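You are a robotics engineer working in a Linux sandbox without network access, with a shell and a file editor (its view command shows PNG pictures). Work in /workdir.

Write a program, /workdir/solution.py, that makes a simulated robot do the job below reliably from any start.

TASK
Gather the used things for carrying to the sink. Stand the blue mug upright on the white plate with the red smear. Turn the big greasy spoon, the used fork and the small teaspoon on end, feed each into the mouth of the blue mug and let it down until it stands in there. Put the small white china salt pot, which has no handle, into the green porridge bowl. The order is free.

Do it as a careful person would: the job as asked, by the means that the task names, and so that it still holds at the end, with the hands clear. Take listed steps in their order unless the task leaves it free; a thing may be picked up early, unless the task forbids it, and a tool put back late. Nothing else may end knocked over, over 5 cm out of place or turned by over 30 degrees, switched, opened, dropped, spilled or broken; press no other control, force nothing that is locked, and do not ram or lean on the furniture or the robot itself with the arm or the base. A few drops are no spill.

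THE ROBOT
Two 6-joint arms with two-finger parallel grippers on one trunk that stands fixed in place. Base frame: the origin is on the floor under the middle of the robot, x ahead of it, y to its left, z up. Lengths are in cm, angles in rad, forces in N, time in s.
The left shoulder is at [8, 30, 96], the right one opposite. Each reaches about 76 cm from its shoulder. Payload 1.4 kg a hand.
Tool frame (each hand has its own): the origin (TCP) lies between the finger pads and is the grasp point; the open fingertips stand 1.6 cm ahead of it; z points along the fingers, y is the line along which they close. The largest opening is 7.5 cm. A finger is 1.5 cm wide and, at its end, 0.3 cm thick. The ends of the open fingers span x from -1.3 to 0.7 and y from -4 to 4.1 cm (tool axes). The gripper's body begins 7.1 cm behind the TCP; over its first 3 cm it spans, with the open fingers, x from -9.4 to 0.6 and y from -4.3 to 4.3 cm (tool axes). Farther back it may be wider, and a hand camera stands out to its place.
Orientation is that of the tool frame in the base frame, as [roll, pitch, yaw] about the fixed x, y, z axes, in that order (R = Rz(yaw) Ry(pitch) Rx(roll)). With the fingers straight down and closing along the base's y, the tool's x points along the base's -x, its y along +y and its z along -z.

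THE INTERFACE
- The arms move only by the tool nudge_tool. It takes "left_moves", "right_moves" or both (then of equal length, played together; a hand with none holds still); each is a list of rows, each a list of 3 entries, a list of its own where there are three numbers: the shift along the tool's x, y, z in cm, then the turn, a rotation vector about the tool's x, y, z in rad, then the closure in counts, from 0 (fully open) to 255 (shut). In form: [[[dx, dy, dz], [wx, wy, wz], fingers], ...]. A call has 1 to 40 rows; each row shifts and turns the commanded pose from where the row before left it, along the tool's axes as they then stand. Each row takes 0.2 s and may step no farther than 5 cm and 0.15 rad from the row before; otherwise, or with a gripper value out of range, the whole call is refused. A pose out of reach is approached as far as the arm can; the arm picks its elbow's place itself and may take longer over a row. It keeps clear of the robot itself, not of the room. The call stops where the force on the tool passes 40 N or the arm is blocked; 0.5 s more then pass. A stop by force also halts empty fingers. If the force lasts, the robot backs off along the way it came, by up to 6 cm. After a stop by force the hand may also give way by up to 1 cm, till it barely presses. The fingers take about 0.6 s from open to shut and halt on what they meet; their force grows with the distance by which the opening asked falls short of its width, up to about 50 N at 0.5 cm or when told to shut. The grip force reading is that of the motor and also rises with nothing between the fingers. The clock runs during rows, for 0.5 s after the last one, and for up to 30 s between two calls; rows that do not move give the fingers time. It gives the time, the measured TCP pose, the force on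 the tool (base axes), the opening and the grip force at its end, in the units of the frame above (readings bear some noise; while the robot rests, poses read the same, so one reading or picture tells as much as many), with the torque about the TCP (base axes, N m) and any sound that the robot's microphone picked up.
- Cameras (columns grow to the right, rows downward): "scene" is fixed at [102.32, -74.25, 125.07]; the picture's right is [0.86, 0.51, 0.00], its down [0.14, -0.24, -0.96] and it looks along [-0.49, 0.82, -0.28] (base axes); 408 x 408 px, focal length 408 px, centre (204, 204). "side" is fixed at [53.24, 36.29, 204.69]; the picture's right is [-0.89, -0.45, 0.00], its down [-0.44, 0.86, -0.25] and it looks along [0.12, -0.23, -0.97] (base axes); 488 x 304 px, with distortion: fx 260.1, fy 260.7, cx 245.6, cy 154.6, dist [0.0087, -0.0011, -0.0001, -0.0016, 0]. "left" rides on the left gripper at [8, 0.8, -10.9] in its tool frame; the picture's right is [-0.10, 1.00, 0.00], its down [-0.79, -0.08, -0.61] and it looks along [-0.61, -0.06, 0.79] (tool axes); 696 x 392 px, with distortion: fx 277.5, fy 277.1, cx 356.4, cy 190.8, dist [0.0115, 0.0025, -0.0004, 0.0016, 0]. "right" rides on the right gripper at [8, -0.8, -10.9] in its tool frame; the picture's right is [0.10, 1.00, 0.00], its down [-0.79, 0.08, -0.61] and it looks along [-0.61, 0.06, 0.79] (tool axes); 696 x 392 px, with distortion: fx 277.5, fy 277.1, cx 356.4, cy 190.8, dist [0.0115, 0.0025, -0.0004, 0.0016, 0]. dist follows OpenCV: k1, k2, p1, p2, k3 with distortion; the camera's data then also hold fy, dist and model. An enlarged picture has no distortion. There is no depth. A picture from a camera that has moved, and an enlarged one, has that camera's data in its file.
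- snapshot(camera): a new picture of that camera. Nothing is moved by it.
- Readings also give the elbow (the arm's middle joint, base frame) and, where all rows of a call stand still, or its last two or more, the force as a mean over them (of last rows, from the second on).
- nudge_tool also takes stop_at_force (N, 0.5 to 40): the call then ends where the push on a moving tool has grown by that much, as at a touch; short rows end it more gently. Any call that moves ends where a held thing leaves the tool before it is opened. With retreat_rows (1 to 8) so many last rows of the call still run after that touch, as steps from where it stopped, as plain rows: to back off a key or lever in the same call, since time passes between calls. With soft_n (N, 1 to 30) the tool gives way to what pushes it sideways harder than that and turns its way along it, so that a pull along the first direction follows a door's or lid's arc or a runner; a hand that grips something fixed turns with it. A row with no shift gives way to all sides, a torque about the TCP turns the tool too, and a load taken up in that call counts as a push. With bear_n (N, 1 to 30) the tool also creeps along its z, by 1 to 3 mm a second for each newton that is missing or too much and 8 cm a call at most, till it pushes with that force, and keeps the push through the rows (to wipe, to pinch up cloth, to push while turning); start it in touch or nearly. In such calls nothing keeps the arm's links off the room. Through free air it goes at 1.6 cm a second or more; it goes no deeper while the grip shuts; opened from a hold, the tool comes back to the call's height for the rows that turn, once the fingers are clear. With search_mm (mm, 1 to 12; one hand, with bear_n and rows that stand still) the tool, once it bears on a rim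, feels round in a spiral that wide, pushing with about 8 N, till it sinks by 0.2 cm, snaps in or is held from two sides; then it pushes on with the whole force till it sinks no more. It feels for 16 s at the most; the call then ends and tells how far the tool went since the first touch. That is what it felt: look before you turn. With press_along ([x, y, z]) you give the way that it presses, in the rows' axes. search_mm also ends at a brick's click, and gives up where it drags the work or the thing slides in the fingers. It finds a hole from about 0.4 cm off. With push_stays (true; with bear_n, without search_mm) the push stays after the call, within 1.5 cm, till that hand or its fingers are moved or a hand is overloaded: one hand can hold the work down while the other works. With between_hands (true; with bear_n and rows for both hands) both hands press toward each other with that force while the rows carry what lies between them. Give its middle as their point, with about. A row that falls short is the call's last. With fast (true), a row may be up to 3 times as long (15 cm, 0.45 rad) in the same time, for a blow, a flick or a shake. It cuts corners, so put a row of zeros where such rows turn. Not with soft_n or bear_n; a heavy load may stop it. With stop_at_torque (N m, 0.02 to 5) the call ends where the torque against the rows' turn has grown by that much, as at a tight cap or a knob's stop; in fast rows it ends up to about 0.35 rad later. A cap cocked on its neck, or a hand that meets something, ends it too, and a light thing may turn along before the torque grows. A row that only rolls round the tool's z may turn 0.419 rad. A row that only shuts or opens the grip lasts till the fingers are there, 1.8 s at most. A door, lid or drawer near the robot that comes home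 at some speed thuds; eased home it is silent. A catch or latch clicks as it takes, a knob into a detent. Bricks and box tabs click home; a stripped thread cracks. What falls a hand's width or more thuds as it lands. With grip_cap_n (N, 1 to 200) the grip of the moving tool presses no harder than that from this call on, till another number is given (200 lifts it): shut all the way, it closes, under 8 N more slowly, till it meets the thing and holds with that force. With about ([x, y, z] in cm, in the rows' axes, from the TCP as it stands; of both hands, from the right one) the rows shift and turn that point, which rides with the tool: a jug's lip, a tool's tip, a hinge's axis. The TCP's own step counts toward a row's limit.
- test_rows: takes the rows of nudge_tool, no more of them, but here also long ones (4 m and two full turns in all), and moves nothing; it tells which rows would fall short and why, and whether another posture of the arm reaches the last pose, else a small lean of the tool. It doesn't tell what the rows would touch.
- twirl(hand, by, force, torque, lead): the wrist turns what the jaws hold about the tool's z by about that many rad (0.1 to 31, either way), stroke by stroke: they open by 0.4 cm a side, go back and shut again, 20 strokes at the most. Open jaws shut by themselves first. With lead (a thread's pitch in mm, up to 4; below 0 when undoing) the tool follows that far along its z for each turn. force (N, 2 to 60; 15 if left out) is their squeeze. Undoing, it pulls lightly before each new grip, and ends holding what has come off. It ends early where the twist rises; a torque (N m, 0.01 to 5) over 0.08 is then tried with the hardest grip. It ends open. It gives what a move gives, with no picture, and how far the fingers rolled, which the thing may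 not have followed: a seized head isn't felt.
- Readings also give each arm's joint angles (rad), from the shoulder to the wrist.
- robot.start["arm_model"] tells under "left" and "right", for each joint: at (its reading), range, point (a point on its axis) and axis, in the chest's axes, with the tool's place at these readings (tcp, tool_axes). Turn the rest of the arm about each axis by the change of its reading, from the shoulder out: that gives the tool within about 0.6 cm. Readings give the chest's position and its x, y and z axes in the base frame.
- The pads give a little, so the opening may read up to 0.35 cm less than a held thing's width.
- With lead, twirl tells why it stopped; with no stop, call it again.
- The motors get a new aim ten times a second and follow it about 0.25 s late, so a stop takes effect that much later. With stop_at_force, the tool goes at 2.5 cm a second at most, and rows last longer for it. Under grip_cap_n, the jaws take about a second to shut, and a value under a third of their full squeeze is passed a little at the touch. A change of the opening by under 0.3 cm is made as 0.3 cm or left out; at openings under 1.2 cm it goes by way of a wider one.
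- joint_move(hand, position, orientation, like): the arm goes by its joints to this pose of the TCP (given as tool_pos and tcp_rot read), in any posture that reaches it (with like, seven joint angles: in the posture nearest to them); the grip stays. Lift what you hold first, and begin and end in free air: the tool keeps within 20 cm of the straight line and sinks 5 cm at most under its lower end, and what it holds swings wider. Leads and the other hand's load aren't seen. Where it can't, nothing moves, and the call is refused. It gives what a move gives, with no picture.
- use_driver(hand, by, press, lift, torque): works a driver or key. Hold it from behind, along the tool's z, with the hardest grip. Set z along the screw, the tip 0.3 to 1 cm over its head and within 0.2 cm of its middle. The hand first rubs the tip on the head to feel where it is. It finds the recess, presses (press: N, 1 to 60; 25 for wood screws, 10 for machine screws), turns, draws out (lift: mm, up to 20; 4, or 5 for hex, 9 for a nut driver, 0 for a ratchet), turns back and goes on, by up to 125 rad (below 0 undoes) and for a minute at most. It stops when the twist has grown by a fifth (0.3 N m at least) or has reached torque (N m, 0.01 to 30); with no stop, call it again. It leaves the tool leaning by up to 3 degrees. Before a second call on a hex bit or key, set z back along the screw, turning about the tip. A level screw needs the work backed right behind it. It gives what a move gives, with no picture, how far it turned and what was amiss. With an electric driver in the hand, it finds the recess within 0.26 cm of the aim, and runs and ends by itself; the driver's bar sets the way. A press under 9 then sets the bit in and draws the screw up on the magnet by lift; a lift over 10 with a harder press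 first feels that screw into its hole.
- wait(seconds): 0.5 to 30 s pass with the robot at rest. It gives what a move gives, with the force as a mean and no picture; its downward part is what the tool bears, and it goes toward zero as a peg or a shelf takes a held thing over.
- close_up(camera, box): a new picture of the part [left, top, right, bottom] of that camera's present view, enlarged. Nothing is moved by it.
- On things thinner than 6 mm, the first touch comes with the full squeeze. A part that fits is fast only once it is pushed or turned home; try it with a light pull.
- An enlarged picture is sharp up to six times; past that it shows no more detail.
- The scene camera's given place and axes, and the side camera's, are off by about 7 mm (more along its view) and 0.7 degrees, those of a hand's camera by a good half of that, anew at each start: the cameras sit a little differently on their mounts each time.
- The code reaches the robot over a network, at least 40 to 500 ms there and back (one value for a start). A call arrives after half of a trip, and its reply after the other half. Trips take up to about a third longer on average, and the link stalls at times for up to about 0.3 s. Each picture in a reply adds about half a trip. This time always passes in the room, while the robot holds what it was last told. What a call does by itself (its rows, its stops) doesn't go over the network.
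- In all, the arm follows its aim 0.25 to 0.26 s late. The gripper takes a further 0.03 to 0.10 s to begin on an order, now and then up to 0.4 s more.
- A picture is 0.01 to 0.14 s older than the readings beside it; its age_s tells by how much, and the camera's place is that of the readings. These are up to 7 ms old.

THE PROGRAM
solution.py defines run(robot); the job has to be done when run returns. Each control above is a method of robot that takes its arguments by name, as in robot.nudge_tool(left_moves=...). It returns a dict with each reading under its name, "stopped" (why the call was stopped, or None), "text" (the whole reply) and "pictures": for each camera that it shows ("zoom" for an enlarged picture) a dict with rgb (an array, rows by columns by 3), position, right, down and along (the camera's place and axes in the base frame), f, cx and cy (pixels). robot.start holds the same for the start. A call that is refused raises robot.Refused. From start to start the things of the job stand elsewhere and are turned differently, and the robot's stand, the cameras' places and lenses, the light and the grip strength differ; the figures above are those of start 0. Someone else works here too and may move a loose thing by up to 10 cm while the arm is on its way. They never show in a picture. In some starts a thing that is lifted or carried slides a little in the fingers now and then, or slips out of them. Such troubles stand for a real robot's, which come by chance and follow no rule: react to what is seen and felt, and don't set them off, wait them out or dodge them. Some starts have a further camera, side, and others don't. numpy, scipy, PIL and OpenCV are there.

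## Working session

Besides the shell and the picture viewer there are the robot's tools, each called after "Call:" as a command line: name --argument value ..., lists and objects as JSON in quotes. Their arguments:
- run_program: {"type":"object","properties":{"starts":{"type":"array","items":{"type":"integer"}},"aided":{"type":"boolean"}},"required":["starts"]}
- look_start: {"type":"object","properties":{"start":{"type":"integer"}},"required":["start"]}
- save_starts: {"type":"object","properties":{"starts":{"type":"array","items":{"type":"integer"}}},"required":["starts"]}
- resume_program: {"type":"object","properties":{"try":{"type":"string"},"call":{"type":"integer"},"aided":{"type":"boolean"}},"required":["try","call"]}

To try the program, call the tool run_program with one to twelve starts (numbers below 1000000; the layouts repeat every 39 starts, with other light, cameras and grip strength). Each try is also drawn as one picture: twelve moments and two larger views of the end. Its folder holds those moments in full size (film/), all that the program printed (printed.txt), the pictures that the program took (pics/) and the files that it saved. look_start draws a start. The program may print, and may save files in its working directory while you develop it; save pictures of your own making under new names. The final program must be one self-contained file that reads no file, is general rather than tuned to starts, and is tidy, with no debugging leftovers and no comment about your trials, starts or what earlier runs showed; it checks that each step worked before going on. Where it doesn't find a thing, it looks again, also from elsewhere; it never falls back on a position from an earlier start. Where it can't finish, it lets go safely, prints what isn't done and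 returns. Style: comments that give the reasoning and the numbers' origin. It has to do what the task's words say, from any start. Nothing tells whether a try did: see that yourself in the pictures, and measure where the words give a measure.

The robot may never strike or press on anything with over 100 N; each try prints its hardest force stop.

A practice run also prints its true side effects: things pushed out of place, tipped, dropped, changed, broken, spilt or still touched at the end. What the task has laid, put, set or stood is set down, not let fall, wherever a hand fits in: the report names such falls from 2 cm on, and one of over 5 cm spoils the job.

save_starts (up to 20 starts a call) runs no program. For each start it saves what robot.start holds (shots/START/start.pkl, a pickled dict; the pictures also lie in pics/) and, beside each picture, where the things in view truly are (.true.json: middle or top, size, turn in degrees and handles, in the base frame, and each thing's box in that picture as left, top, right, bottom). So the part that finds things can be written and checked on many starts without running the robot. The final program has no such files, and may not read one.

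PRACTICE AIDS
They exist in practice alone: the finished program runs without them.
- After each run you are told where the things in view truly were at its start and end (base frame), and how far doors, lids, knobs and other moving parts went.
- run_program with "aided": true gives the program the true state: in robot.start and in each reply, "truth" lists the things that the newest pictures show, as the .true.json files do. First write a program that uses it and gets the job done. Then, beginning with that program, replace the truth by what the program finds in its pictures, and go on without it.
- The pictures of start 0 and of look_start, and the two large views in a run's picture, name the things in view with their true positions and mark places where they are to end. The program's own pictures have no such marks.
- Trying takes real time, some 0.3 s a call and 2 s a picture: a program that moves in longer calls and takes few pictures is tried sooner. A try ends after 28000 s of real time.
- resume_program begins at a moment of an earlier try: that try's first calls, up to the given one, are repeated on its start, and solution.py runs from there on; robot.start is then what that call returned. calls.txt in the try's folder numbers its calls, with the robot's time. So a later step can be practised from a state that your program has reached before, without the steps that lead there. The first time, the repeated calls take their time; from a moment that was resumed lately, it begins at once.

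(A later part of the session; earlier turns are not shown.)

```bash
cd /workdir; cat parts/40_things.py parts/50_plan.py
```

```text
# --------------------------------------------------------------------------------------------
# The things, and finding them
# --------------------------------------------------------------------------------------------

class Vessel:
    """A round piece of china. Its origin is under its middle; a handle points along x.

    `side_tilt` is how far it leans when it lies on its side, given for those that are carried.
    """

    def __init__(self, name, profile, wall, floor, colour, handle=False, side_tilt=0.0):
        self.name, self.profile, self.colour = name, np.array(profile, float), colour
        self.wall, self.floor, self.side_tilt = wall, floor, side_tilt
        self.radius, self.size = self.profile[:, 0].max(), self.profile.max()
        self.lip, self.height = self.profile[-1]
        self.hull = np.vstack([circle(r, z, 16) for r, z in profile])
        self.skin = np.vstack([circle(r, z, 48) for r, z in profile])
        self.bar = np.zeros((0, 3))
        if handle:
            self.bar = subdivide([[4.5, 0, 8.1], [5.9, 0, 7.7], [7.0, 0, 6.2], [7.2, 0, 4.8],
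                                  [6.8, 0, 3.2], [5.7, 0, 2.0], [4.5, 0, 1.6]], 1.0)
        rings = np.vstack([circle(r - 0.8, max(z, 0.8), 12)[1:] for r, z in profile[::2]]
                          + [circle(self.lip - 0.8, self.height - 0.8, 12)[1:], self.bar])
        self.balls = np.c_[rings, np.full(len(rings), 0.8)]
        # Distances from the china, tabled by radius and height in steps of 0.1 cm.
        shell = subdivide([[0, floor], [np.interp(floor, *self.profile.T[::-1]), floor]], 0.05)
        shell = np.vstack([shell, subdivide(profile, 0.05), subdivide(self.profile - [wall, 0], 0.05)])
        table = np.ones((200, 300), bool)
        table[(shell[:, 1] * 10).round().astype(int) + 50, (shell[:, 0] * 10).round().astype(int)] = False
        self.table = ndimage.distance_transform_edt(table) / 10

    def distance(self, points):
        rows, columns = (points[..., 2] * 10 + 50.5).astype(int), (norm(points[..., :2]) * 10 + 0.5).astype(int)
        distance = self.table[np.clip(rows, 0, 199), np.minimum(columns, 299)]
        if len(self.bar):
            distance = np.minimum(distance, ball_distance(points, self.balls[-len(self.bar):]))
        return distance

    def level_frame(self, pose):
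        """Level axes at its middle. If it lies, x points to its mouth."""
        axis = pose.R[..., 2]
        return Pose(pose.p + self.height / 2 * axis, rot(2, bearing(axis)))

    def crossed_by(self, lines):
        """Whether lines of closely spaced points pass through the wall."""
        z = lines[..., 2]
        inside = norm(lines[..., :2]) < np.interp(z, *self.profile.T[::-1])
        return ((inside[:, 1:] != inside[:, :-1]) & (z[:, 1:] < self.height) & (z[:, 1:] > 0)).any(1)

    def outline(self, eye):
        """Silhouette and rim as seen from a point. All of the china is convex."""
        lip = circle(self.lip, self.height - 0.1)
        if not self.wall:  # A plate's foot is hidden in its shadow.
            return segments(lip)
        towards, eye = rot(2, bearing(eye)), vec(norm(eye[:2]), 0, eye[2])
        rays = (self.skin - eye) @ rot(1, np.arctan2(-eye[0], self.height / 2 - eye[2]))
        corners = cv2.convexHull((100 * rays[:, :2] / rays[:, 2:]).astype(np.float32), returnPoints=False)[:, 0]
        lines = [subdivide(self.skin[np.r_[corners, corners[0]]], 0.6)]
        if eye[2] > self.height + 0.1 * eye[0]:  # Seen from above, the near lip stands out too.
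            inner = circle(self.lip - self.wall, self.height - 0.05)
            lines += [inner[:9], inner[28:]] + [lip[:8], lip[29:]] * (self.colour != "white")
        return segments(*lines) @ towards.T

    def colour_marks(self):
        """Rings of points, the way they face (outward, upward), a colour, and if it is wanted."""
        around = (circle(self.radius + 1.5, 0, 8), (0.6, 0.8), self.colour, False)
        if not self.wall:
            return [(circle(0.85 * self.lip, self.height - 0.3, 8), (0, 1), "white", True),
                    (circle(1.8, self.floor, 4), (0, 1), "red", True), around]
        marks = [(circle(self.lip - self.wall - 0.1, self.height - 0.7, 8), (-0.95, 0.3), "white", True)]
        for z in (0.4 * self.height, 0.75 * self.height):
            low, r, high = np.interp([z - 0.5, z, z + 0.5], *self.profile.T[::-1])
            marks.append((circle(r, z, 8), (1, low - high), self.colour, True))
        return marks + [around]


class Cutlery:
    """A spoon or fork lying on its back. Its origin is under its middle, its head along x."""

    THICKNESS = 0.24

    def __init__(self, name, profile, scale=1.0, tines=0.0):
        # The profile gives, from the handle's end on: distance, half the width, height.
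        profile = np.array(profile) * scale
        self.name, self.length = name, profile[-1, 0]
        self.size = self.length / 2
        self.profile = profile - [self.size, 0, 0]
        edge = subdivide(self.profile, 0.6 * scale)
        self.edges = segments(edge, edge[::-1] * [1, -1, 1], np.array([edge[0] * [1, -1, 1], edge[0]]))
        if tines:
            tine = edge[edge[:, 0] > self.size - tines]
            self.edges = np.vstack([self.edges] + [segments(tine * [1, y, 1]) for y in (0.33, -0.33)])
        self.hull, self.tip = np.vstack([edge, edge * [1, -1, 1]]), self.point([self.size])
        edge = subdivide(self.profile, 0.9)
        centres = np.vstack([edge, edge * [1, -1, 1], edge[edge[:, 1] > 0.8] * [1, 0, 1]])
        self.balls = np.c_[centres, np.full(len(centres), 0.15)]

    def distance(self, points):
        return ball_distance(points, self.balls)

    def point(self, x):
        return vec(x, 0, np.interp(x, self.profile[:, 0], self.profile[:, 2]))

    def lying(self, place, yaw, flipped, ground):
        """Its pose on uneven ground, to within 0.5 cm. It bears on its handle's end and its head."""
        pose = standing(place, 0, yaw)
        low, high = ground(pose(self.point(np.array([-0.75, 0.6]) * self.size))) + flipped * np.array([0.6, 1.8])
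        slope = (high - low) / (1.35 * self.size)
        return pose * Pose((low + 0.75 * self.size * slope) * UP, rot(1, -np.arctan(slope)) @ rot(0, np.pi * flipped))

    def stood(self, u, way):
        """Poses in the mug, for points of the unit cube.

        The head slides to the wall and the handle rests on the rim, up to 1.3 rad off the way
        it leant when it was let go.
        """
        foot = vec(span(u[:, 0], -3.0, -0.8), span(u[:, 1], -1.5, 1.5), MUG.floor)
        down = foot - vec(span(u[:, 2], 2.6, 3.5), 0, MUG.height)
        R = rot(2, bearing(down)) @ rot(1, np.arctan2(-down[:, 2], norm(down[:, :2])))
        pose = placed(R @ rot(0, span(u[:, 3], -4, 4)), [self.size, 0, 0.8], foot)
        return Pose(R=rot(2, way + span(u[:, 4], -1.3, 1.3))) * pose

    def outline(self, eye):
        """The near edge shows its lower side, the far edge its upper one."""
        near = np.tanh(self.edges[..., 1:2] * eye[1])
        return self.edges - near * np.sign(eye[2]) * self.THICKNESS / 2 * UP


class Fingers:
    """The edges of each open finger that its own camera sees: the pad's two, and the back's."""

    size = 4.0
    EDGES = ([[0.47, 3.78, 1.57], [-0.2, 3.78, 1.68], [-0.9, 3.77, 1.23], [-2.37, 3.74, -0.97], [-3.6, 3.75, -2.85]],
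             [[0.51, 3.75, 1.35], [0.93, 3.75, -3.22], [1.18, 3.75, -5.89]],
             [[0.6, 4.01, 1.43], [0.6, 4.52, -1.3], [0.8, 5.33, -3.72], [1.0, 5.85, -5.56]])

    def outline(self, eye):
        return segments(*[subdivide(line, 0.2) * [1, side, 1] for line in self.EDGES for side in (1, -1)])


# Profiles give radius and height; `floor` is the height of the bottom inside.
MUG_PROFILE = [[3.3, 0], [3.75, 0.3], [3.88, 1.0], [3.88, 5.0], [3.88, 9.2], [3.85, 9.5]]
MUG = Vessel("blue mug", MUG_PROFILE, 0.38, 0.7, "blue", handle=True, side_tilt=np.pi / 2)
COFFEE = Vessel("yellow mug", MUG_PROFILE, 0.38, 0.7, "yellow", handle=True)
PLATE = Vessel("plate", [[6.0, 0], [9.92, 2.0]], 0, 0.7, "white")
BOWL = Vessel("green bowl", [[3.5, 0], [5.0, 1.2], [6.3, 2.8], [7.1, 4.6], [7.45, 6.8]], 0.35, 0.8, "green")
POT = Vessel("salt pot", [[2.0, 0], [2.7, 0.3], [3.05, 0.9], [3.4, 2.6], [3.57, 4.0], [3.3, 5.5],
                          [2.65, 7.4]], 0.3, 0.5, "white", side_tilt=1.38)
SPOON_PROFILE = [[0, 0.25, 0.3], [0.3, 0.52, 0.27], [0.8, 0.62, 0.24], [2.2, 0.61, 0.2], [4.5, 0.56, 0.5],
                 [8.0, 0.42, 1.1], [11.5, 0.28, 1.65], [12.4, 0.33, 1.6], [12.9, 0.85, 1.45],
                 [13.6, 1.45, 1.35], [14.5, 1.83, 1.3], [15.6, 1.97, 1.3], [16.8, 1.8, 1.3],
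                 [17.9, 1.3, 1.3], [18.6, 0.7, 1.3], [18.9, 0, 1.3]]
SPOON = Cutlery("big spoon", SPOON_PROFILE)
TEASPOON = Cutlery("teaspoon", SPOON_PROFILE, scale=14.0 / 18.9)
FORK = Cutlery("fork", [[0, 0.2, 0.3], [0.3, 0.48, 0.27], [0.8, 0.56, 0.24], [2.3, 0.55, 0.2],
                        [4.5, 0.5, 0.4], [8.0, 0.38, 0.9], [11.3, 0.25, 1.35], [12.0, 0.45, 1.25],
                        [13.0, 1.0, 0.95], [14.2, 1.25, 0.45], [15.3, 1.22, 0.2], [16.5, 1.18, 0.45],
                        [18.0, 1.1, 1.2], [19.5, 1.05, 2.1]], tines=5.0)
VESSELS, CUTLERY = (PLATE, MUG, BOWL, POT, COFFEE), (TEASPOON, FORK, SPOON)


def colour_score(thing, poses, views):
    """The share of a vessel's marks that have the right colour, were it at each of the poses."""
    marks = thing.colour_marks()
    right, weight = np.zeros((2, len(marks), len(poses.p)))
    for view in views:
        tints = {name: tint(view.rgb, name).astype(np.float32) for name in {m[2] for m in marks}}
        near, free = np.flatnonzero(view.may_show(poses.p, thing.size)), view.free
        for k, (ring, (out, up), name, wanted) in enumerate(marks):
            normals = Pose(R=poses.R[near])(out * ring[1:] * [1, 1, 0] / ring[0, 0] + up * UP)
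            points = poses[near](ring[1:])
            sight, uv = view.pose.p - points, view.project(points)
            facing = np.maximum((sight * normals).sum(-1) / norm(sight) - 0.1, 0) * sample(free, uv)
            has = sample(tints[name], uv)
            right[k, near] += (facing * (has if wanted else 1 - has)).sum(-1)
            weight[k, near] += facing.sum(-1)
    # Marks that are out of sight count as doubtful. One kind that is wrong spoils the whole.
    return np.exp(np.log((right + 0.15) / (weight + 0.5)).mean(0))


def turn_to_handle(thing, pose, views):
    """Turns a mug about its axis till its handle has its colour. Over its own body that tells nothing."""
    if not len(thing.bar):
        return pose
    turned = pose * Pose(R=rot(2, np.radians(np.arange(0, 360, 4))))
    votes = np.zeros(len(turned.p))
    for view in views:
        body = np.zeros_like(view.free)
        corners = view.project(pose(thing.hull))
        if corners.min() > -1e4:
            cv2.fillConvexPoly(body, cv2.convexHull(corners.round().astype(np.int32)), 1)
            vote = (2 * tint(view.rgb, thing.colour) - 1.0) * view.free * (1 - body)
            votes += sample(vote.astype(np.float32), view.project(turned(thing.bar))).sum(-1)
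    return turned[ndimage.gaussian_filter1d(votes, 1.5, mode="wrap").argmax()]


def find_vessel(thing, views, places, fallen=False):
    """Colour names the likely poses; the outline picks among them. Gives pose and score."""
    attitudes = [Pose(places)]
    if fallen and thing.side_tilt:
        attitudes += [placed(rot(2, yaw) @ rot(1, thing.side_tilt), thing.height / 2 * UP, places + thing.radius * UP)
                      for yaw in np.arange(8) * np.pi / 4]
    colours = np.array([colour_score(thing, poses, views) for poses in attitudes])
    best, best_score = attitudes[0][colours[0].argmax()], 0.0
    for _ in range(24 + len(attitudes)):
        i, k = np.unravel_index(colours.argmax(), colours.shape)
        if colours[i, k] < 0.3 or best_score > 0.55 * colours[i, k] ** 0.5:  # No outline scores more.
            break
        colours[i, norm(places - places[k]) < 3.5] = 0
        pose = attitudes[i][k]
        pose, score = fit_outline(thing, pose, views, [2.2, 2.2, 0, 0, 0, 0.5 * pose.toppled],
                                  thing.level_frame(pose), finest=0.2)
        score *= colour_score(thing, pose[None], views)[0] ** 0.5
        if score > best_score:
            best, best_score = pose, score
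    # A toppled thing may lie on the plate's slope.
    spread = np.r_[0.6, 0.6, best.toppled * np.array([0.8, 0, 0.15, 0.15])]
    best = turn_to_handle(thing, fit_outline(thing, best, views, spread, thing.level_frame(best))[0], views)
    return best, presence(thing, best, views) * colour_score(thing, best[None], views)[0] ** 0.5


def find_clutter(views, points):
    """The points that look coloured from all sides, and so lie in something such as a brush."""
    seen = np.array([view.sees(points) for view in views])
    vivid = [sample(cv2.dilate(tint(view.rgb, "vivid").astype(np.float32), None), view.project(points))
             for view in views]
    points = points[(seen * vivid).sum(0) > 0.7 * np.maximum(seen.sum(0), 2)]
    return points[(cdist(points, points) < 2.5).sum(1) > 5]  # Lone ones are glints.


def ground_edges(views):
    """The views' edges, laid on the map at the height of a handle."""
    total, weight = np.zeros(MAP.shape[:2], np.complex64), np.zeros(MAP.shape[:2], np.float32)
    coarse = MAP[::4, ::4] + 0.8 * UP
    for view in views:
        # Steep, close views count most: the pieces are not flat, and their edges are fine.
        steepness = (view.pose.p[2] - COUNTER) / norm(coarse - view.pose.p)
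        trust = view.sees(coarse) * steepness ** 3 * np.minimum(view.scale(coarse) / 9, 1) ** 2
        trust = cv2.resize(trust.astype(np.float32), MAP.shape[1::-1])
        field = view.field(0)
        rows, columns = np.nonzero(norm(field) * view.free > 0.15)
        strength = field[rows, columns, 0] + 1j * field[rows, columns, 1]
        way = np.exp(0.5j * np.angle(strength))
        spots = view.on_level(vec(columns, rows), COUNTER + 0.8)
        steps = view.on_level(vec(columns + way.real, rows + way.imag), COUNTER + 0.8) - spots
        cells = map_cell(spots).round().astype(int)
        inside = ((cells >= 0) & (cells < MAP.shape[1::-1])).all(1)
        drawn = np.zeros_like(total)
        np.add.at(drawn, (cells[inside, 1], cells[inside, 0]),
                  (np.abs(strength) * np.minimum(norm(steps), 0.3) * np.exp(2j * bearing(steps)))[inside])
        total += trust * drawn
        weight += trust
    return total / np.maximum(weight, 0.3)


def cutlery_candidates(thing, edges, allowed, count=8):
    """The places and turns at which a piece's outline fits the map of edges best."""
    rows, columns = (np.flatnonzero(allowed.any(axis)) for axis in (1, 0))
    window = np.s_[max(rows[0] - 60, 0):rows[-1] + 60, max(columns[0] - 60, 0):columns[-1] + 60]
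    shape = [fft.next_fast_len(n) for n in edges[window].shape]
    smooth = ndimage.gaussian_filter(edges[window], 1.0)
    spectrum = fft.fft2(smooth / (np.abs(smooth) + 0.1), shape)  # Faint edges count nearly in full.
    # A line that runs on past the ends is the worktop's front or a joint, and counts against.
    beyond = segments(*[subdivide([[way * (thing.size + 1), y, 0], [way * (thing.size + 5), y, 0]], 0.5)
                        for way in (1, -1) for y in (0.3, -0.3)])
    weights = np.r_[np.ones(len(thing.edges)), np.full(len(beyond), -0.7 * len(thing.edges) / len(beyond))]
    best, turn = np.zeros((2, *shape))
    for yaw in np.radians(np.arange(0, 180, 3)):
        pieces = np.vstack([thing.edges, beyond]) @ rot(2, yaw).T
        cells = (pieces.mean(1) * MAP_SCALE).round().astype(int)
        template = np.zeros(shape, np.complex64)
        np.add.at(template, (cells[:, 0], cells[:, 1]), weights * np.exp(-2j * bearing(pieces[:, 1] - pieces[:, 0])))
        # Mirroring the template through its middle turns the piece end for end.
        for angle, kernel in ((yaw + np.pi, fft.fft2(template)), (yaw, fft.fft2(template.conj()).conj())):
            response = fft.ifft2(spectrum * kernel).real
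            turn[response > best] = angle
            best = np.maximum(best, response)
    places = MAP[window]
    best = best[:places.shape[0], :places.shape[1]] * allowed[window]
    found = []
    for _ in range(count):
        cell = np.unravel_index(best.argmax(), best.shape)
        found.append(standing(places[cell], COUNTER, turn[cell]))
        best[norm(places - places[cell]) < 2.5] = 0
    return found


def likeness(thing, pose, views):
    """Like presence, but both sides of head and handle have to show, which no plain edge achieves."""
    total, share = np.zeros((2, 4))
    for outline, support, weight in best_supports(thing, pose, views):
        x, y, _ = outline.mean(1).T
        part = 2 * (x > 0.28 * thing.size) + (y > 0)
        total += weight * np.bincount(part, support, 4) / len(part)
        share += weight * np.bincount(part, minlength=4) / len(part)
    return np.exp(np.log(np.maximum(total / np.maximum(share, 0.05), 0.02)).mean())


def overlap(thing, pose, other, other_pose):
    """Whether a piece of cutlery and another thing would be in the same place."""
    return np.mean(other.distance((other_pose.inv() * pose)(thing.hull)) < 0.7) > 0.3


def find_cutlery(things, views, allowed, taken, ground=None):
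    """Pose and score of each piece that is found. Each spot goes to the piece that fits best.

    With `ground` given, a piece may also have fallen onto the plate, or landed face down.
    """
    edges = ground_edges(views)
    fits, found, taken = [], {}, {other: pose for other, pose in taken.items() if not (ground and other is PLATE)}
    for thing in things:
        for guess in cutlery_candidates(thing, edges, allowed):
            for yaw in guess.yaw + np.array([0, np.pi]):  # The flat map does not tell head from handle.
                starts = [standing(guess.p, COUNTER, yaw)]
                starts += [thing.lying(guess.p, yaw, flipped, ground) for flipped in (0, 1) if ground]
                for start in starts:
                    pose = fit_outline(thing, start, views, [1.6, 0.6, 0, 0, 0, 0.06], finest=0.15)[0]
                    fits.append((thing, pose, likeness(thing, pose, views)))
    for thing, pose, _ in sorted(fits, key=lambda fit: -fit[2]):
        if thing not in found and not any(overlap(thing, pose, *other) for other in taken.items()):
            pose = fit_outline(thing, pose, views, [0.4, 0.4, 0, 0, 0, 0.03])[0]
            for roll in (0.4, -0.4, 0) if ground else ():  # It may have come to rest on one side of its head.
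                middle = pose * Pose(thing.point(0))
                rolled = middle * Pose(R=rot(0, roll)) * Pose(-thing.point(0))
                rolled = fit_outline(thing, rolled, views, [0.6, 0.4, 0.6, 0.3, 0.08, 0.04], middle)[0]
                pose = max(pose, rolled, key=lambda pose: likeness(thing, pose, views))
            taken[thing], found[thing] = pose, (pose, likeness(thing, pose, views))
    return found


# --------------------------------------------------------------------------------------------
# Room to move
# --------------------------------------------------------------------------------------------

class Room:
    """What one arm has to keep clear of.

    That is the worktop up to `floor`, the known things, the robot, and everything outside
    the polygon `bounds`, where tall things may stand that have not been looked at.
    """

    def __init__(self, bounds, things, balls, floor=COUNTER):
        self.walls = ConvexHull(bounds).equations
        self.things = [(thing, pose.inv()) for thing, pose in things.items()]
        self.balls, self.floor = balls, floor

    def clearance(self, balls, tips=0):
        """The least room around some balls. The first `tips` of them may touch the worktop."""
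        centres = balls[..., :3]
        room = centres[..., 2] - self.floor
        room[..., :tips] = np.inf
        room = np.minimum(room, -(centres[..., :2] @ self.walls[:, :2].T + self.walls[:, 2]).max(-1)
                          + balls[..., 3])
        for thing, back in self.things:
            local = back(centres)
            near = norm(local) < thing.size + 12
            room[near] = np.minimum(room[near], thing.distance(local[near]))
        return (np.minimum(room, ball_distance(centres, self.balls)) - balls[..., 3]).min(-1)


def barrier(x):
    """A cost that is small for ample x, 1 at x = 1, and 8 where nothing is left."""
    return np.where(x > 0.25, 1 / np.maximum(x, 0.25), 8 - 16 * x)


def optimise(cost, size, guess=None):
    """Minimises a function on the unit cube: random points, then ever closer kin of the best.

    A guess is kept if it is nearly as good, so that a plan does not change without need.
    """
    points = RANDOM.random((3000 * size, size))
    costs = cost(points)
    for width in np.geomspace(0.2, 0.02, max(6, size)):
        best = np.argsort(costs)[:40]
        changes = width * RANDOM.normal(size=(800, size)) * (RANDOM.random((800, size)) < 0.5)
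        fresh = np.clip(points[RANDOM.choice(best, 800)] + changes, 0, 1)
        points, costs = np.vstack([points[best], fresh]), np.r_[costs[best], cost(fresh)]
    if guess is not None and cost(guess[None])[0] < costs.min() + 1:
        return cost(guess[None])[0], guess
    return costs.min(), points[costs.argmin()]


def find_path(start, goal, spread, room_at, margin=2.0):
    """A short polyline between two states along which all clearances stay above the margin.

    States are scaled so that a unit is about a centimetre. Random states near the straight
    line make a graph, and only the links of its shortest route are ever tested. Close to an
    end at which a clearance is less than the margin, that much is enough.
    """
    ends = np.array([start, goal])
    end_room = np.minimum(room_at(ends), margin) - 0.25

    def free(states):
        needed = end_room + 0.15 * norm(states[:, None] - ends)[..., None]
        return (room_at(states) >= np.minimum(needed.min(1), margin)).all(1)

    if free(subdivide(ends, 1.0)).all():
        return ends
    for width in (0.4, 1.0, 2.0):
        share = np.clip(RANDOM.uniform(-0.3, 1.3, (700, 1)), 0, 1)
        nodes = start + share * (goal - start) + width * spread * RANDOM.normal(
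            size=(700, len(start))) * RANDOM.uniform(0.2, 1, (700, 1))
        nodes = np.vstack([ends, nodes[free(nodes)][:70]])
        costs, tested = norm(nodes[:, None] - nodes) + 4, set()
        for _ in range(400):
            before = dijkstra(costs, indices=0, return_predecessors=True)[1]
            if before[1] < 0:
                break
            route = [1]
            while route[0] != 0:
                route.insert(0, before[route[0]])
            for i, j in zip(route, route[1:]):
                if (i, j) not in tested and not free(subdivide(nodes[[i, j]], 1.0)).all():
                    costs[i, j] = costs[j, i] = 0
                    break
                tested.add((i, j))
            else:
                return nodes[route]
    raise Setback("there is no free way")
```

```bash
cd /workdir; cat parts/60_world.py
```

```text
# --------------------------------------------------------------------------------------------
# The workplace: getting about in it, and looking around
# --------------------------------------------------------------------------------------------

# About how far the hand moves for a radian of each joint.
JOINT_LEVER = np.array([45.0, 45, 35, 24, 18, 12])
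# Folded up over its base and turned outward, an arm is out of the way and out of the pictures.
PARKED = np.array([-0.6, -0.55, 1.75, 1.3, np.pi / 2, 0])
TALLEST = COUNTER + 9.5  # The mugs are the tallest things near the worktop's front.
SURE, CLEAR = 0.24, 0.37  # A thing that is there scores 0.3 to 0.7 on its outline, a chance fit 0.1 to 0.2.
HOMES = {POT: BOWL, MUG: PLATE, FORK: MUG, SPOON: MUG, TEASPOON: MUG}


class Workplace:
    def __init__(self, robot):
        self.link = Link(robot)
        self.arms = [Arm(self.link, name) for name in ("left", "right")]
        self.cameras = [FixedCamera(name, picture) for name, picture in robot.start["pictures"].items()
                        if name in ("scene", "side")]
        self.poses = {}  # Where each thing was last seen, unless it is in a hand or in the mug.
        self.missing = set(VESSELS + CUTLERY)  # Things that have to be searched for.
        self.in_mug = {}  # The poses of cutlery that stands in the mug, relative to it.
        self.tried = []  # The spots in the mug at which a piece's head has been let down in vain.
        self.fruitless = dict.fromkeys(VESSELS + CUTLERY, 0)  # How often each was searched for in vain.
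        self.extent = []  # Points around the places where things of the job were found.
        self.stone = self.worktop = None  # Spots of bare worktop, and the polygon around them.
        self.clutter = np.zeros((0, 3))  # Points of low things that are no part of the job.
        places = vec(*grid(np.arange(0.0, 95), np.arange(-105.0, 105)), COUNTER)
        self.places = places[self.reach(places) < 82]

    def partner(self, arm):
        return self.arms[arm is self.arms[0]]

    def reach(self, points):
        return np.minimum(*[norm((points - arm.base)[..., :2]) for arm in self.arms])

    def off_stone(self, points):
        """How far points lie outside the part of the worktop that has been seen."""
        return (points[..., :2] @ self.worktop[:, :2].T + self.worktop[:, 2]).max(-1)

    def ground(self, points):
        """The height of what lies under some points: the worktop, or the plate."""
        apart = norm((points - self.poses.get(PLATE, Pose()).p)[..., :2])
        return COUNTER + np.interp(apart, [6.5, PLATE.lip], [PLATE.floor, PLATE.height]) * (apart < PLATE.lip + 0.3)

    # ---- moving

    def room(self, arm, without=None, floor=COUNTER, near=50, partner_at=None, berth=4):
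        """The room for an arm: `near` around the arms' bases, and as far as the things of the job."""
        partner = self.partner(arm)
        bounds = [each.base + circle(near, 0, 16) for each in self.arms] + self.extent
        # The trunk: a mast between the shoulders, and the bench that they stand on.
        balls = [vec(-4, 0, np.arange(90, 150, 5), 6), vec(*grid([-2, 8], np.arange(-35, 36, 7)), 84, 8),
                 vec(*arm.base[:2], [92, 97], 6), vec(*self.clutter.T, 1.5)]
        # Balls miss the corners of the housings, so the other arm gets a wide berth.
        balls += [partner.balls(q, partner.gap) + [0, 0, 0, berth] for q in partner_at or [partner.joints]]
        if partner.load:
            balls.append(carry_balls(partner.pose * partner.grasp, partner.load.balls))
        if MUG in self.poses:
            for thing, pose in self.in_mug.items():
                handle = carry_balls(pose, thing.balls)
                balls.append(carry_balls(self.poses[MUG], handle[handle[:, 2] > MUG.height]))
        things = {thing: pose for thing, pose in self.poses.items() if thing is not without}
        return Room(np.vstack(bounds)[:, :2], things, np.vstack(balls), floor)

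    @staticmethod
    def hand_room(arm, room, q, gap, tips=0):
        """Clearance of an arm at some joint angles, from the room and from itself."""
        balls = arm.balls(q, gap)
        hand, upper_arm = balls[..., :-LINK_COUNT, None, :], balls[..., None, -3:, :]
        apart = norm((hand - upper_arm)[..., :3]) - (hand + upper_arm)[..., 3]
        return np.minimum(room.clearance(balls[..., :-3, :], tips), apart.min((-1, -2)))

    def sheaf_room(self, balls):
        """Clearance from the funnel over the mug in which handles may lean, as they roll about in it.

        They rise up to 17.5 cm over the mug's foot, at up to 35 degrees. A knock on one topples the mug.
        """
        if not self.in_mug or MUG not in self.poses:
            return np.full(balls.shape[:-2], 100.0)
        centres = self.poses[MUG].inv()(balls[..., :3])
        out, up = norm(centres[..., :2]), centres[..., 2]
        beside = np.minimum(0.82 * (out - MUG.radius) - 0.57 * (up - MUG.height), 20)
        return (np.maximum(np.maximum(beside, out - 9), up - 17.5) - balls[..., 3]).min(-1)

    def room_at(self, arm, room, q):
        """Clearances of an arm: from the room, from the handles in the mug, and that of its load."""
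        load = room.clearance(carry_balls(arm.fk(q) * arm.grasp, arm.load.balls)) if arm.load else 100
        return vec(self.hand_room(arm, room, q, arm.gap), self.sheaf_room(arm.balls(q, arm.gap)), load)

    def travel(self, arm, goal, room=None):
        """Goes to some joint angles, around whatever is in the way."""
        room = room or self.room(arm)

        def room_at(states):
            q = states / JOINT_LEVER
            limit = np.minimum(q - JOINT_LOW, JOINT_HIGH - q).min(-1)
            return np.c_[self.room_at(arm, room, q), 4 + 100 * limit]

        path = find_path(arm.joints * JOINT_LEVER, goal * JOINT_LEVER, np.full(6, 14.0), room_at)
        arm.follow(path[1:] / JOINT_LEVER)

    def carry(self, arm, goal):
        """Takes the load to a pose. China that is upright goes by a way on which it stays so."""
        room, start = self.room(arm), arm.pose * arm.grasp
        if arm.load in CUTLERY or start.toppled:
            return self.travel(arm, arm.ik(goal * arm.grasp.inv())[0])

        def solve(states):  # The load's place, and its turn at a lever of 15 cm.
            turned = Pose(states[:, :3], Rotation.from_rotvec(states[:, 3:] / 15).as_matrix() @ start.R)
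            return arm.ik(turned * arm.grasp.inv())

        def room_at(states):
            q, margin = solve(states)
            return np.c_[self.room_at(arm, room, q), 3 + 100 * margin]

        path = find_path(np.r_[start.p, 0, 0, 0], np.r_[goal.p, 15 * (goal * start.inv()).turn()],
                         np.array([10, 10, 5, 0, 0, 4]), room_at, 3.0)  # A load sags as the arm stretches.
        arm.follow(solve(subdivide(path, 0.5))[0], 2.5)

    def rising(self, arm, q):
        """The way on which the shoulder raises the hand till it is above all things. It never lacks reach."""
        way = q - np.linspace(0, 0.5, 26)[:, None] * [0, 1, 0, 0, 0, 0]
        hand = arm.balls(way, arm.gap)[:, :-LINK_COUNT]
        clear = ((hand[..., 2] - hand[..., 3]).min(1) > TALLEST + 1) & (self.sheaf_room(hand) > 2)
        return way[:1 + np.append(clear, True).argmax()]

    def rise(self, arm):
        way = self.rising(arm, arm.joints)
        if len(way) > 1:
            arm.follow(way, 2.0)

    def withdraw(self, arm):
        self.rise(arm)
        self.park(arm)

    def park(self, arm):
        if np.abs(arm.joints - PARKED).max() > 0.05:
            self.travel(arm, PARKED, self.room(arm, floor=TALLEST, near=54))

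    # ---- looking

    def take(self, source, box=None):
        """A new view, enlarged if a box is given, with the robot masked out of it."""
        if box is None:
            picture = self.link.call("snapshot", camera=source.name)["pictures"][source.name]
        else:
            picture = self.link.call("close_up", camera=source.name, box=box)["pictures"]["zoom"]
        view = View(source, picture)
        view.vessels = {thing: pose for thing, pose in self.poses.items()
                        if thing in VESSELS and thing not in self.missing}
        view.vessels.update({arm.load: arm.pose * arm.grasp for arm in self.arms if arm.load in VESSELS})
        for arm in self.arms:
            if arm is not source:
                view.hide_balls(arm.balls(arm.joints, arm.gap))
                continue
            for side in (1, -1):
                finger = np.array([[0.6, 0, 1.9], [-1.3, 0, 1.9], [0.6, 0.5, 1.9], [1.3, 2.5, -4.0],
                                   [1.3, 2.5, -6.2], [-6, 0, -4], [-9, 0, -6], [-9, 2, -6]])
                view.hide_hull(arm.pose((finger + [0, arm.gap / 2, 0]) * [1, side, 1]), 8)
            view.hide_hull(arm.pose(vec(*grid([0.9, -9], [-4.8, 4.8], [-5.3, -8.5]))), 8)
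        return view

    def zoom(self, source, points):
        """An enlarged view of some points, at 20 pixels to the cm or less; None if none show."""
        view = source.preview()
        uv, size = view.project(points), np.array(view.rgb.shape[1::-1])
        inside = ((uv > 0) & (uv < size)).all(1)
        if inside.mean() < 0.15:
            return None
        low, high = uv[inside].min(0) - 3, uv[inside].max(0) + 3
        share = max(((high - low) / size).max(), view.scale(points[inside].mean(0)) / 20, 1 / 6)
        if share > 0.8:
            return self.take(source)
        middle = np.clip((low + high) / 2, share * size / 2, size - share * size / 2)
        return self.take(source, np.r_[middle - share * size / 2, middle + share * size / 2].round().astype(int).tolist())

    def glance(self, points, worker=None):
        """Views of some points and 3 cm around them, from all cameras as they stand."""
        around = np.vstack([points + way for way in circle(3.0, 0, 4)])
        views = [view for source in self.cameras + self.arms if (view := self.zoom(source, around))]
        for view in views:
            if view.source is worker:  # It is fixed to the jaws, whatever errors the arm has.
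                view.doubt = 0.15
        return views

    def tiles(self, camera, area):
        """Up to six enlarged views that cover an area of the worktop at 9 pixels to the cm."""
        view, views = camera.preview(), []
        size = np.array(view.rgb.shape[1::-1])
        area = area[view.sees(area)]
        uv, left = view.project(area), np.ones(len(area), bool)
        halves = size / 2 / np.clip(9 / view.scale(area), 1, 6)[:, None]
        middles = np.clip(uv, halves, size - halves)
        covers = (np.abs(uv - middles[:, None]) < 0.96 * halves[:, None]).all(-1)
        while len(views) < 6 and left.sum() > 0.04 * len(area):
            k = (covers & left).sum(1).argmax()
            left &= ~covers[k]
            box = np.r_[middles[k] - halves[k], middles[k] + halves[k]]
            views.append(self.take(camera, box.round().astype(int).tolist()))
        return views

    def viewpoints(self, arm, room, points, steepest, farthest):
        """Random postures that are clear, and how well the hand's camera sees each point from each."""

        def covers(eyes, points):
            local = eyes.inv()(points)
            across, down = np.moveaxis(local[..., :2] / np.maximum(local[..., 2:], 1e-3), -1, 0)
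            # The picture is free above the fingertips, and lower down to the sides of the hand.
            free = (np.abs(across) < 1.1) & (down > -0.62) & (down < np.maximum(np.abs(across) - 0.5, -0.2))
            steep = (eyes.p[:, 2:] - points[:, 2]) / norm(local)
            return free * (norm(local) < farthest) * np.clip((steep - steepest) / 0.15 + 0.5, 0, 1)

        q = RANDOM.uniform([-1.3, -0.7, 0.5, -0.2, 0.7, -2.0], [1.3, 1.1, 2.4, 1.48, 2.45, 2.0], (60000, 6))
        tools = arm.fk(q)
        above = (tools.p[:, 2] > room.floor + 3) & (tools.p[:, 2] < 130)
        q, eyes = q[above], tools[above] * arm.mount
        promise = covers(eyes, RANDOM.choice(points, 24)).mean(1) * RANDOM.uniform(0.3, 1, len(q))
        q = np.vstack([arm.joints, q[np.argsort(-promise)[:1500]]])
        q = q[self.room_at(arm, room, q).min(1) > 3]
        return q, covers(arm.fk(q) * arm.mount, points)

    def sweep(self, arm, area, unseen, least, most):
        """Views of an area from one hand, each the one that shows most that is still unseen."""
        room = self.room(arm, floor=TALLEST + 1.5, near=54)
        q, covers = self.viewpoints(arm, room, area, 0.65, 45)
        chosen, views = [], []
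        while len(chosen) < min(most, len(q)):
            gains = covers @ (unseen + 0.05)
            # Unlike postures are what tells one joint's error from another's.
            for k in chosen:
                gains *= np.minimum(norm((q - q[k])[:, 3:]), 1.0)
            new = (covers[gains.argmax()] * unseen).mean()
            if gains.max() == 0 or (len(chosen) >= least and new < 0.025):
                break
            chosen.append(gains.argmax())
            unseen *= 1 - 0.8 * covers[chosen[-1]]
        while chosen:
            k = min(chosen, key=lambda k: norm((q[k] - arm.joints) * JOINT_LEVER))
            chosen.remove(k)
            self.travel(arm, q[k], room)
            views.append(self.take(arm))
        self.park(arm)
        return views

    def watch(self, worker, postures, points):
        """Aims the idle hand's camera at some points, keeping clear of where the worker will go."""
        arm = self.partner(worker)
        postures = [(1 - share) * worker.joints + share * postures[0] for share in (0, 0.3, 0.6)] + postures
        q, covers = self.viewpoints(arm, self.room(arm, floor=TALLEST + 3, partner_at=postures), points, 0.15, 70)
        if len(q) == 0:
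            return self.travel(arm, PARKED)
        eyes = (arm.fk(q) * arm.mount).p
        # Lines of sight to a few of the points, all but their ends, have to be free.
        aims = points[np.linspace(0, len(points) - 1, 5).astype(int)]
        lines = eyes[:, None, None] + np.linspace(0.3, 0.88, 10)[:, None] * (aims - eyes[:, None])[:, :, None]
        room = self.room(arm, near=90, partner_at=postures[-1:], berth=0)
        free = (room.clearance(np.pad(lines, [(0, 0)] * 3 + [(0, 1)])) > 0.5).mean(1)
        # A view at right angles to the scene camera's tells what that one cannot.
        ways = np.vstack([self.cameras[0].preview().pose.p, eyes]) - points.mean(0)
        ways /= norm(ways)[:, None]
        stretch = norm((arm.fk(q).p - arm.base)[:, :2])
        merit = (covers.mean(1) * free * (1.3 - 0.5 * (ways[1:] @ ways[0]) ** 2 + 0.3 * ways[1:, 2])
                 - np.maximum(stretch - 25, 0) / 80 - norm((q - arm.joints) * JOINT_LEVER) / 400)
        self.travel(arm, q[merit.argmax()])

    def fit_mount(self, arm, views):
        """Finds where the camera sits from the fingers, which stay put while the room blurs away."""
        mean = View(arm, self.link.robot.start["pictures"][arm.name])
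        mean.pose = arm.given_mount
        mean.fields = {0: np.mean([edge_field(view.rgb) for view in views], 0)}
        fits = [fit_outline(Fingers(), Pose(), [mean], [1.0, 1.0, 2.0, 0, 0, 0], Pose(R=mean.pose.R), 0.02)
                for _ in range(4)]
        arm.mount = max(fits, key=lambda fit: fit[1])[0].inv() * arm.given_mount

    def survey(self):
        """Lifts the hands, looks the worktop over, calibrates and finds the things."""
        for arm in self.arms:
            # The hands may begin beside the worktop and below it: first straight up.
            # They lean back on the way, as the wrist cannot point straight down up there.
            tool = arm.pose
            if tool.p[2] < TALLEST + 3:
                arm.glide(Pose(vec(*tool.p[:2], TALLEST + 4), tool.R @ rot(1, -0.3)), speed=3.5)
            self.park(arm)
        for camera in self.cameras:
            camera.overview = self.take(camera)
        # The plate lies amid the other things. Without it, all in reach is searched.
        plate, score = find_vessel(PLATE, [camera.overview for camera in self.cameras], self.places)
        area = self.places[(self.places[:, :2] % 3 == 0).all(1)]
        area = area[(self.reach(area) > 22) & (self.reach(area) < 76)]
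        if score > 0.05:
            area = area[norm(area - plate.p) < 50]
            area = area[(area - plate.p)[:, :2] @ plate.p[:2] > -25 * norm(plate.p[:2])]
        groups = [self.tiles(camera, area) for camera in self.cameras]
        unseen = (self.reach(area) < 62) * 1.0
        for arm in self.arms:
            views = self.sweep(arm, area, unseen, 6, 10)
            if views:
                self.fit_mount(arm, views)
            groups += [[view] for view in views]
        self.stone = calibrate([group for group in groups if group])
        self.worktop = ConvexHull(self.stone[:, :2]).equations
        views = sum(groups, [])
        self.clutter = find_clutter(views, self.places + 1.8 * UP)
        self.search(VESSELS + CUTLERY, views, plate.p, 200, fallen=False)

    def search(self, things, views, centre, radius, fallen):
        """Finds missing things in some views, within a radius of a point."""

        def allowed(points):
            return (self.off_stone(points) < 7) & (norm((points - centre)[..., :2]) < radius)

        def note(thing, pose, score):
            if score > (SURE if thing in VESSELS else CLEAR):
                self.poses[thing] = pose
                self.missing.discard(thing)
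                self.extent.append(pose.p + circle(20 if thing is PLATE else thing.size + 3, 0, 8))
                if thing in VESSELS:
                    self.clutter = self.clutter[norm(self.clutter - pose.p) > thing.size + 1]
                    for view in views:
                        view.vessels[thing] = pose

        for thing in [thing for thing in things if thing in VESSELS]:
            places = self.places[allowed(self.places)]
            for other, pose in self.known().items():
                apart = norm((places - pose.p)[:, :2])
                if other is HOMES.get(thing) or (fallen and other is PLATE and thing in HOMES):
                    places[apart < other.radius, 2] = pose.p[2] + other.floor
                elif other in VESSELS and HOMES.get(other) is not thing:
                    places = places[apart > other.radius + 2]
            if len(places):
                note(thing, *find_vessel(thing, views, places, fallen))
        pieces, cells = [thing for thing in things if thing in CUTLERY], allowed(MAP) & (self.reach(MAP) < 76)
        if pieces and cells.any():
            for thing, fit in find_cutlery(pieces, views, cells, self.known(), self.ground if fallen else None).items():
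                note(thing, *fit)

    def known(self):
        return {thing: pose for thing, pose in self.poses.items() if thing not in self.missing}

    def seek(self, thing):
        """Looks for a missing thing from new places: as far as it may have been moved, then all over."""
        free = [arm for arm in self.arms if not arm.load]
        for arm in free:
            self.withdraw(arm)
        for radius, most in ((12, 2), (24, 4), (200, 8))[0 if thing in self.poses else 2:]:
            centre = self.poses.get(thing, Pose()).p
            area = self.places[(self.places[:, :2] % 3 == 0).all(1)]
            area = area[(self.off_stone(area) < 7) & (norm((area - centre)[:, :2]) < radius + thing.size)]
            views, unseen = sum([self.tiles(camera, area) for camera in self.cameras], []), np.ones(len(area))
            for arm in free if len(area) else ():
                views += self.sweep(arm, area, unseen, 1, most)
            self.search([thing], views, centre, radius, fallen=True)
            if radius > 12 and thing in self.missing and thing in CUTLERY and MUG in self.known():
                mug = self.poses[MUG]
                if norm((centre - mug.p)[:2]) < 8:  # It left the hand over the mug, and lies nowhere around.
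                    views = [view for view in views if view.sees(mug(MUG.hull)).mean() > 0.8]
                    self.find_in_mug(thing, bearing(mug.p), views)
            if thing not in self.missing:
                return
        self.fruitless[thing] += 1
        raise Setback(f"the {thing.name} cannot be found")

    def find_in_mug(self, thing, way, views, before=()):
        """Notes a missing piece as being in the mug if a handle shows there that did not before.

        `way` is the bearing toward which it should lean.
        """
        mug, handle = self.poses[MUG], thing.edges[thing.edges[:, 0, 0] < thing.size - MUG.height]

        def loss(u):
            poses = mug * thing.stood(u, way - mug.yaw)
            now, then = (sum((view.support(handle, poses, 0.15) * view.sees(poses(handle[:, 0]))).mean(-1)
                             for view in group) for group in (views, before))
            return np.zeros(len(u)) + (then - now) / max(len(views), 1)

        cost, u = optimise(loss, 5)
        if -cost > (SURE + CLEAR) / 2:
            self.in_mug[thing] = thing.stood(u[None], way - mug.yaw)[0]
            self.missing.discard(thing)
            del self.poses[thing]

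    def confirm(self, thing, views):
        """Checks that a thing is still about where it was. Gives its pose as the working hand has it.

        Its height is left a little free, as the hand may be higher or lower than it is thought.
        """
        old = self.poses[thing]
        if thing in VESSELS:
            pose, score = track(thing, old, views, [1.5, 1.5, 0.4, 0, 0, 0.2 * old.toppled], thing.level_frame(old))
            pose = turn_to_handle(thing, pose, views)
        else:
            askew = old.tilt > 0.02
            pose, score = track(thing, old, views, [1, 1, 0.4, 0.15 * askew, 0.05 * askew, 0.08])
        if score < SURE:
            self.missing.add(thing)
            raise Setback(f"the {thing.name} is not where it was")
        self.poses[thing] = Pose(vec(*pose.p[:2], old.p[2]), pose.R)
        self.missing.discard(thing)
        return pose
```

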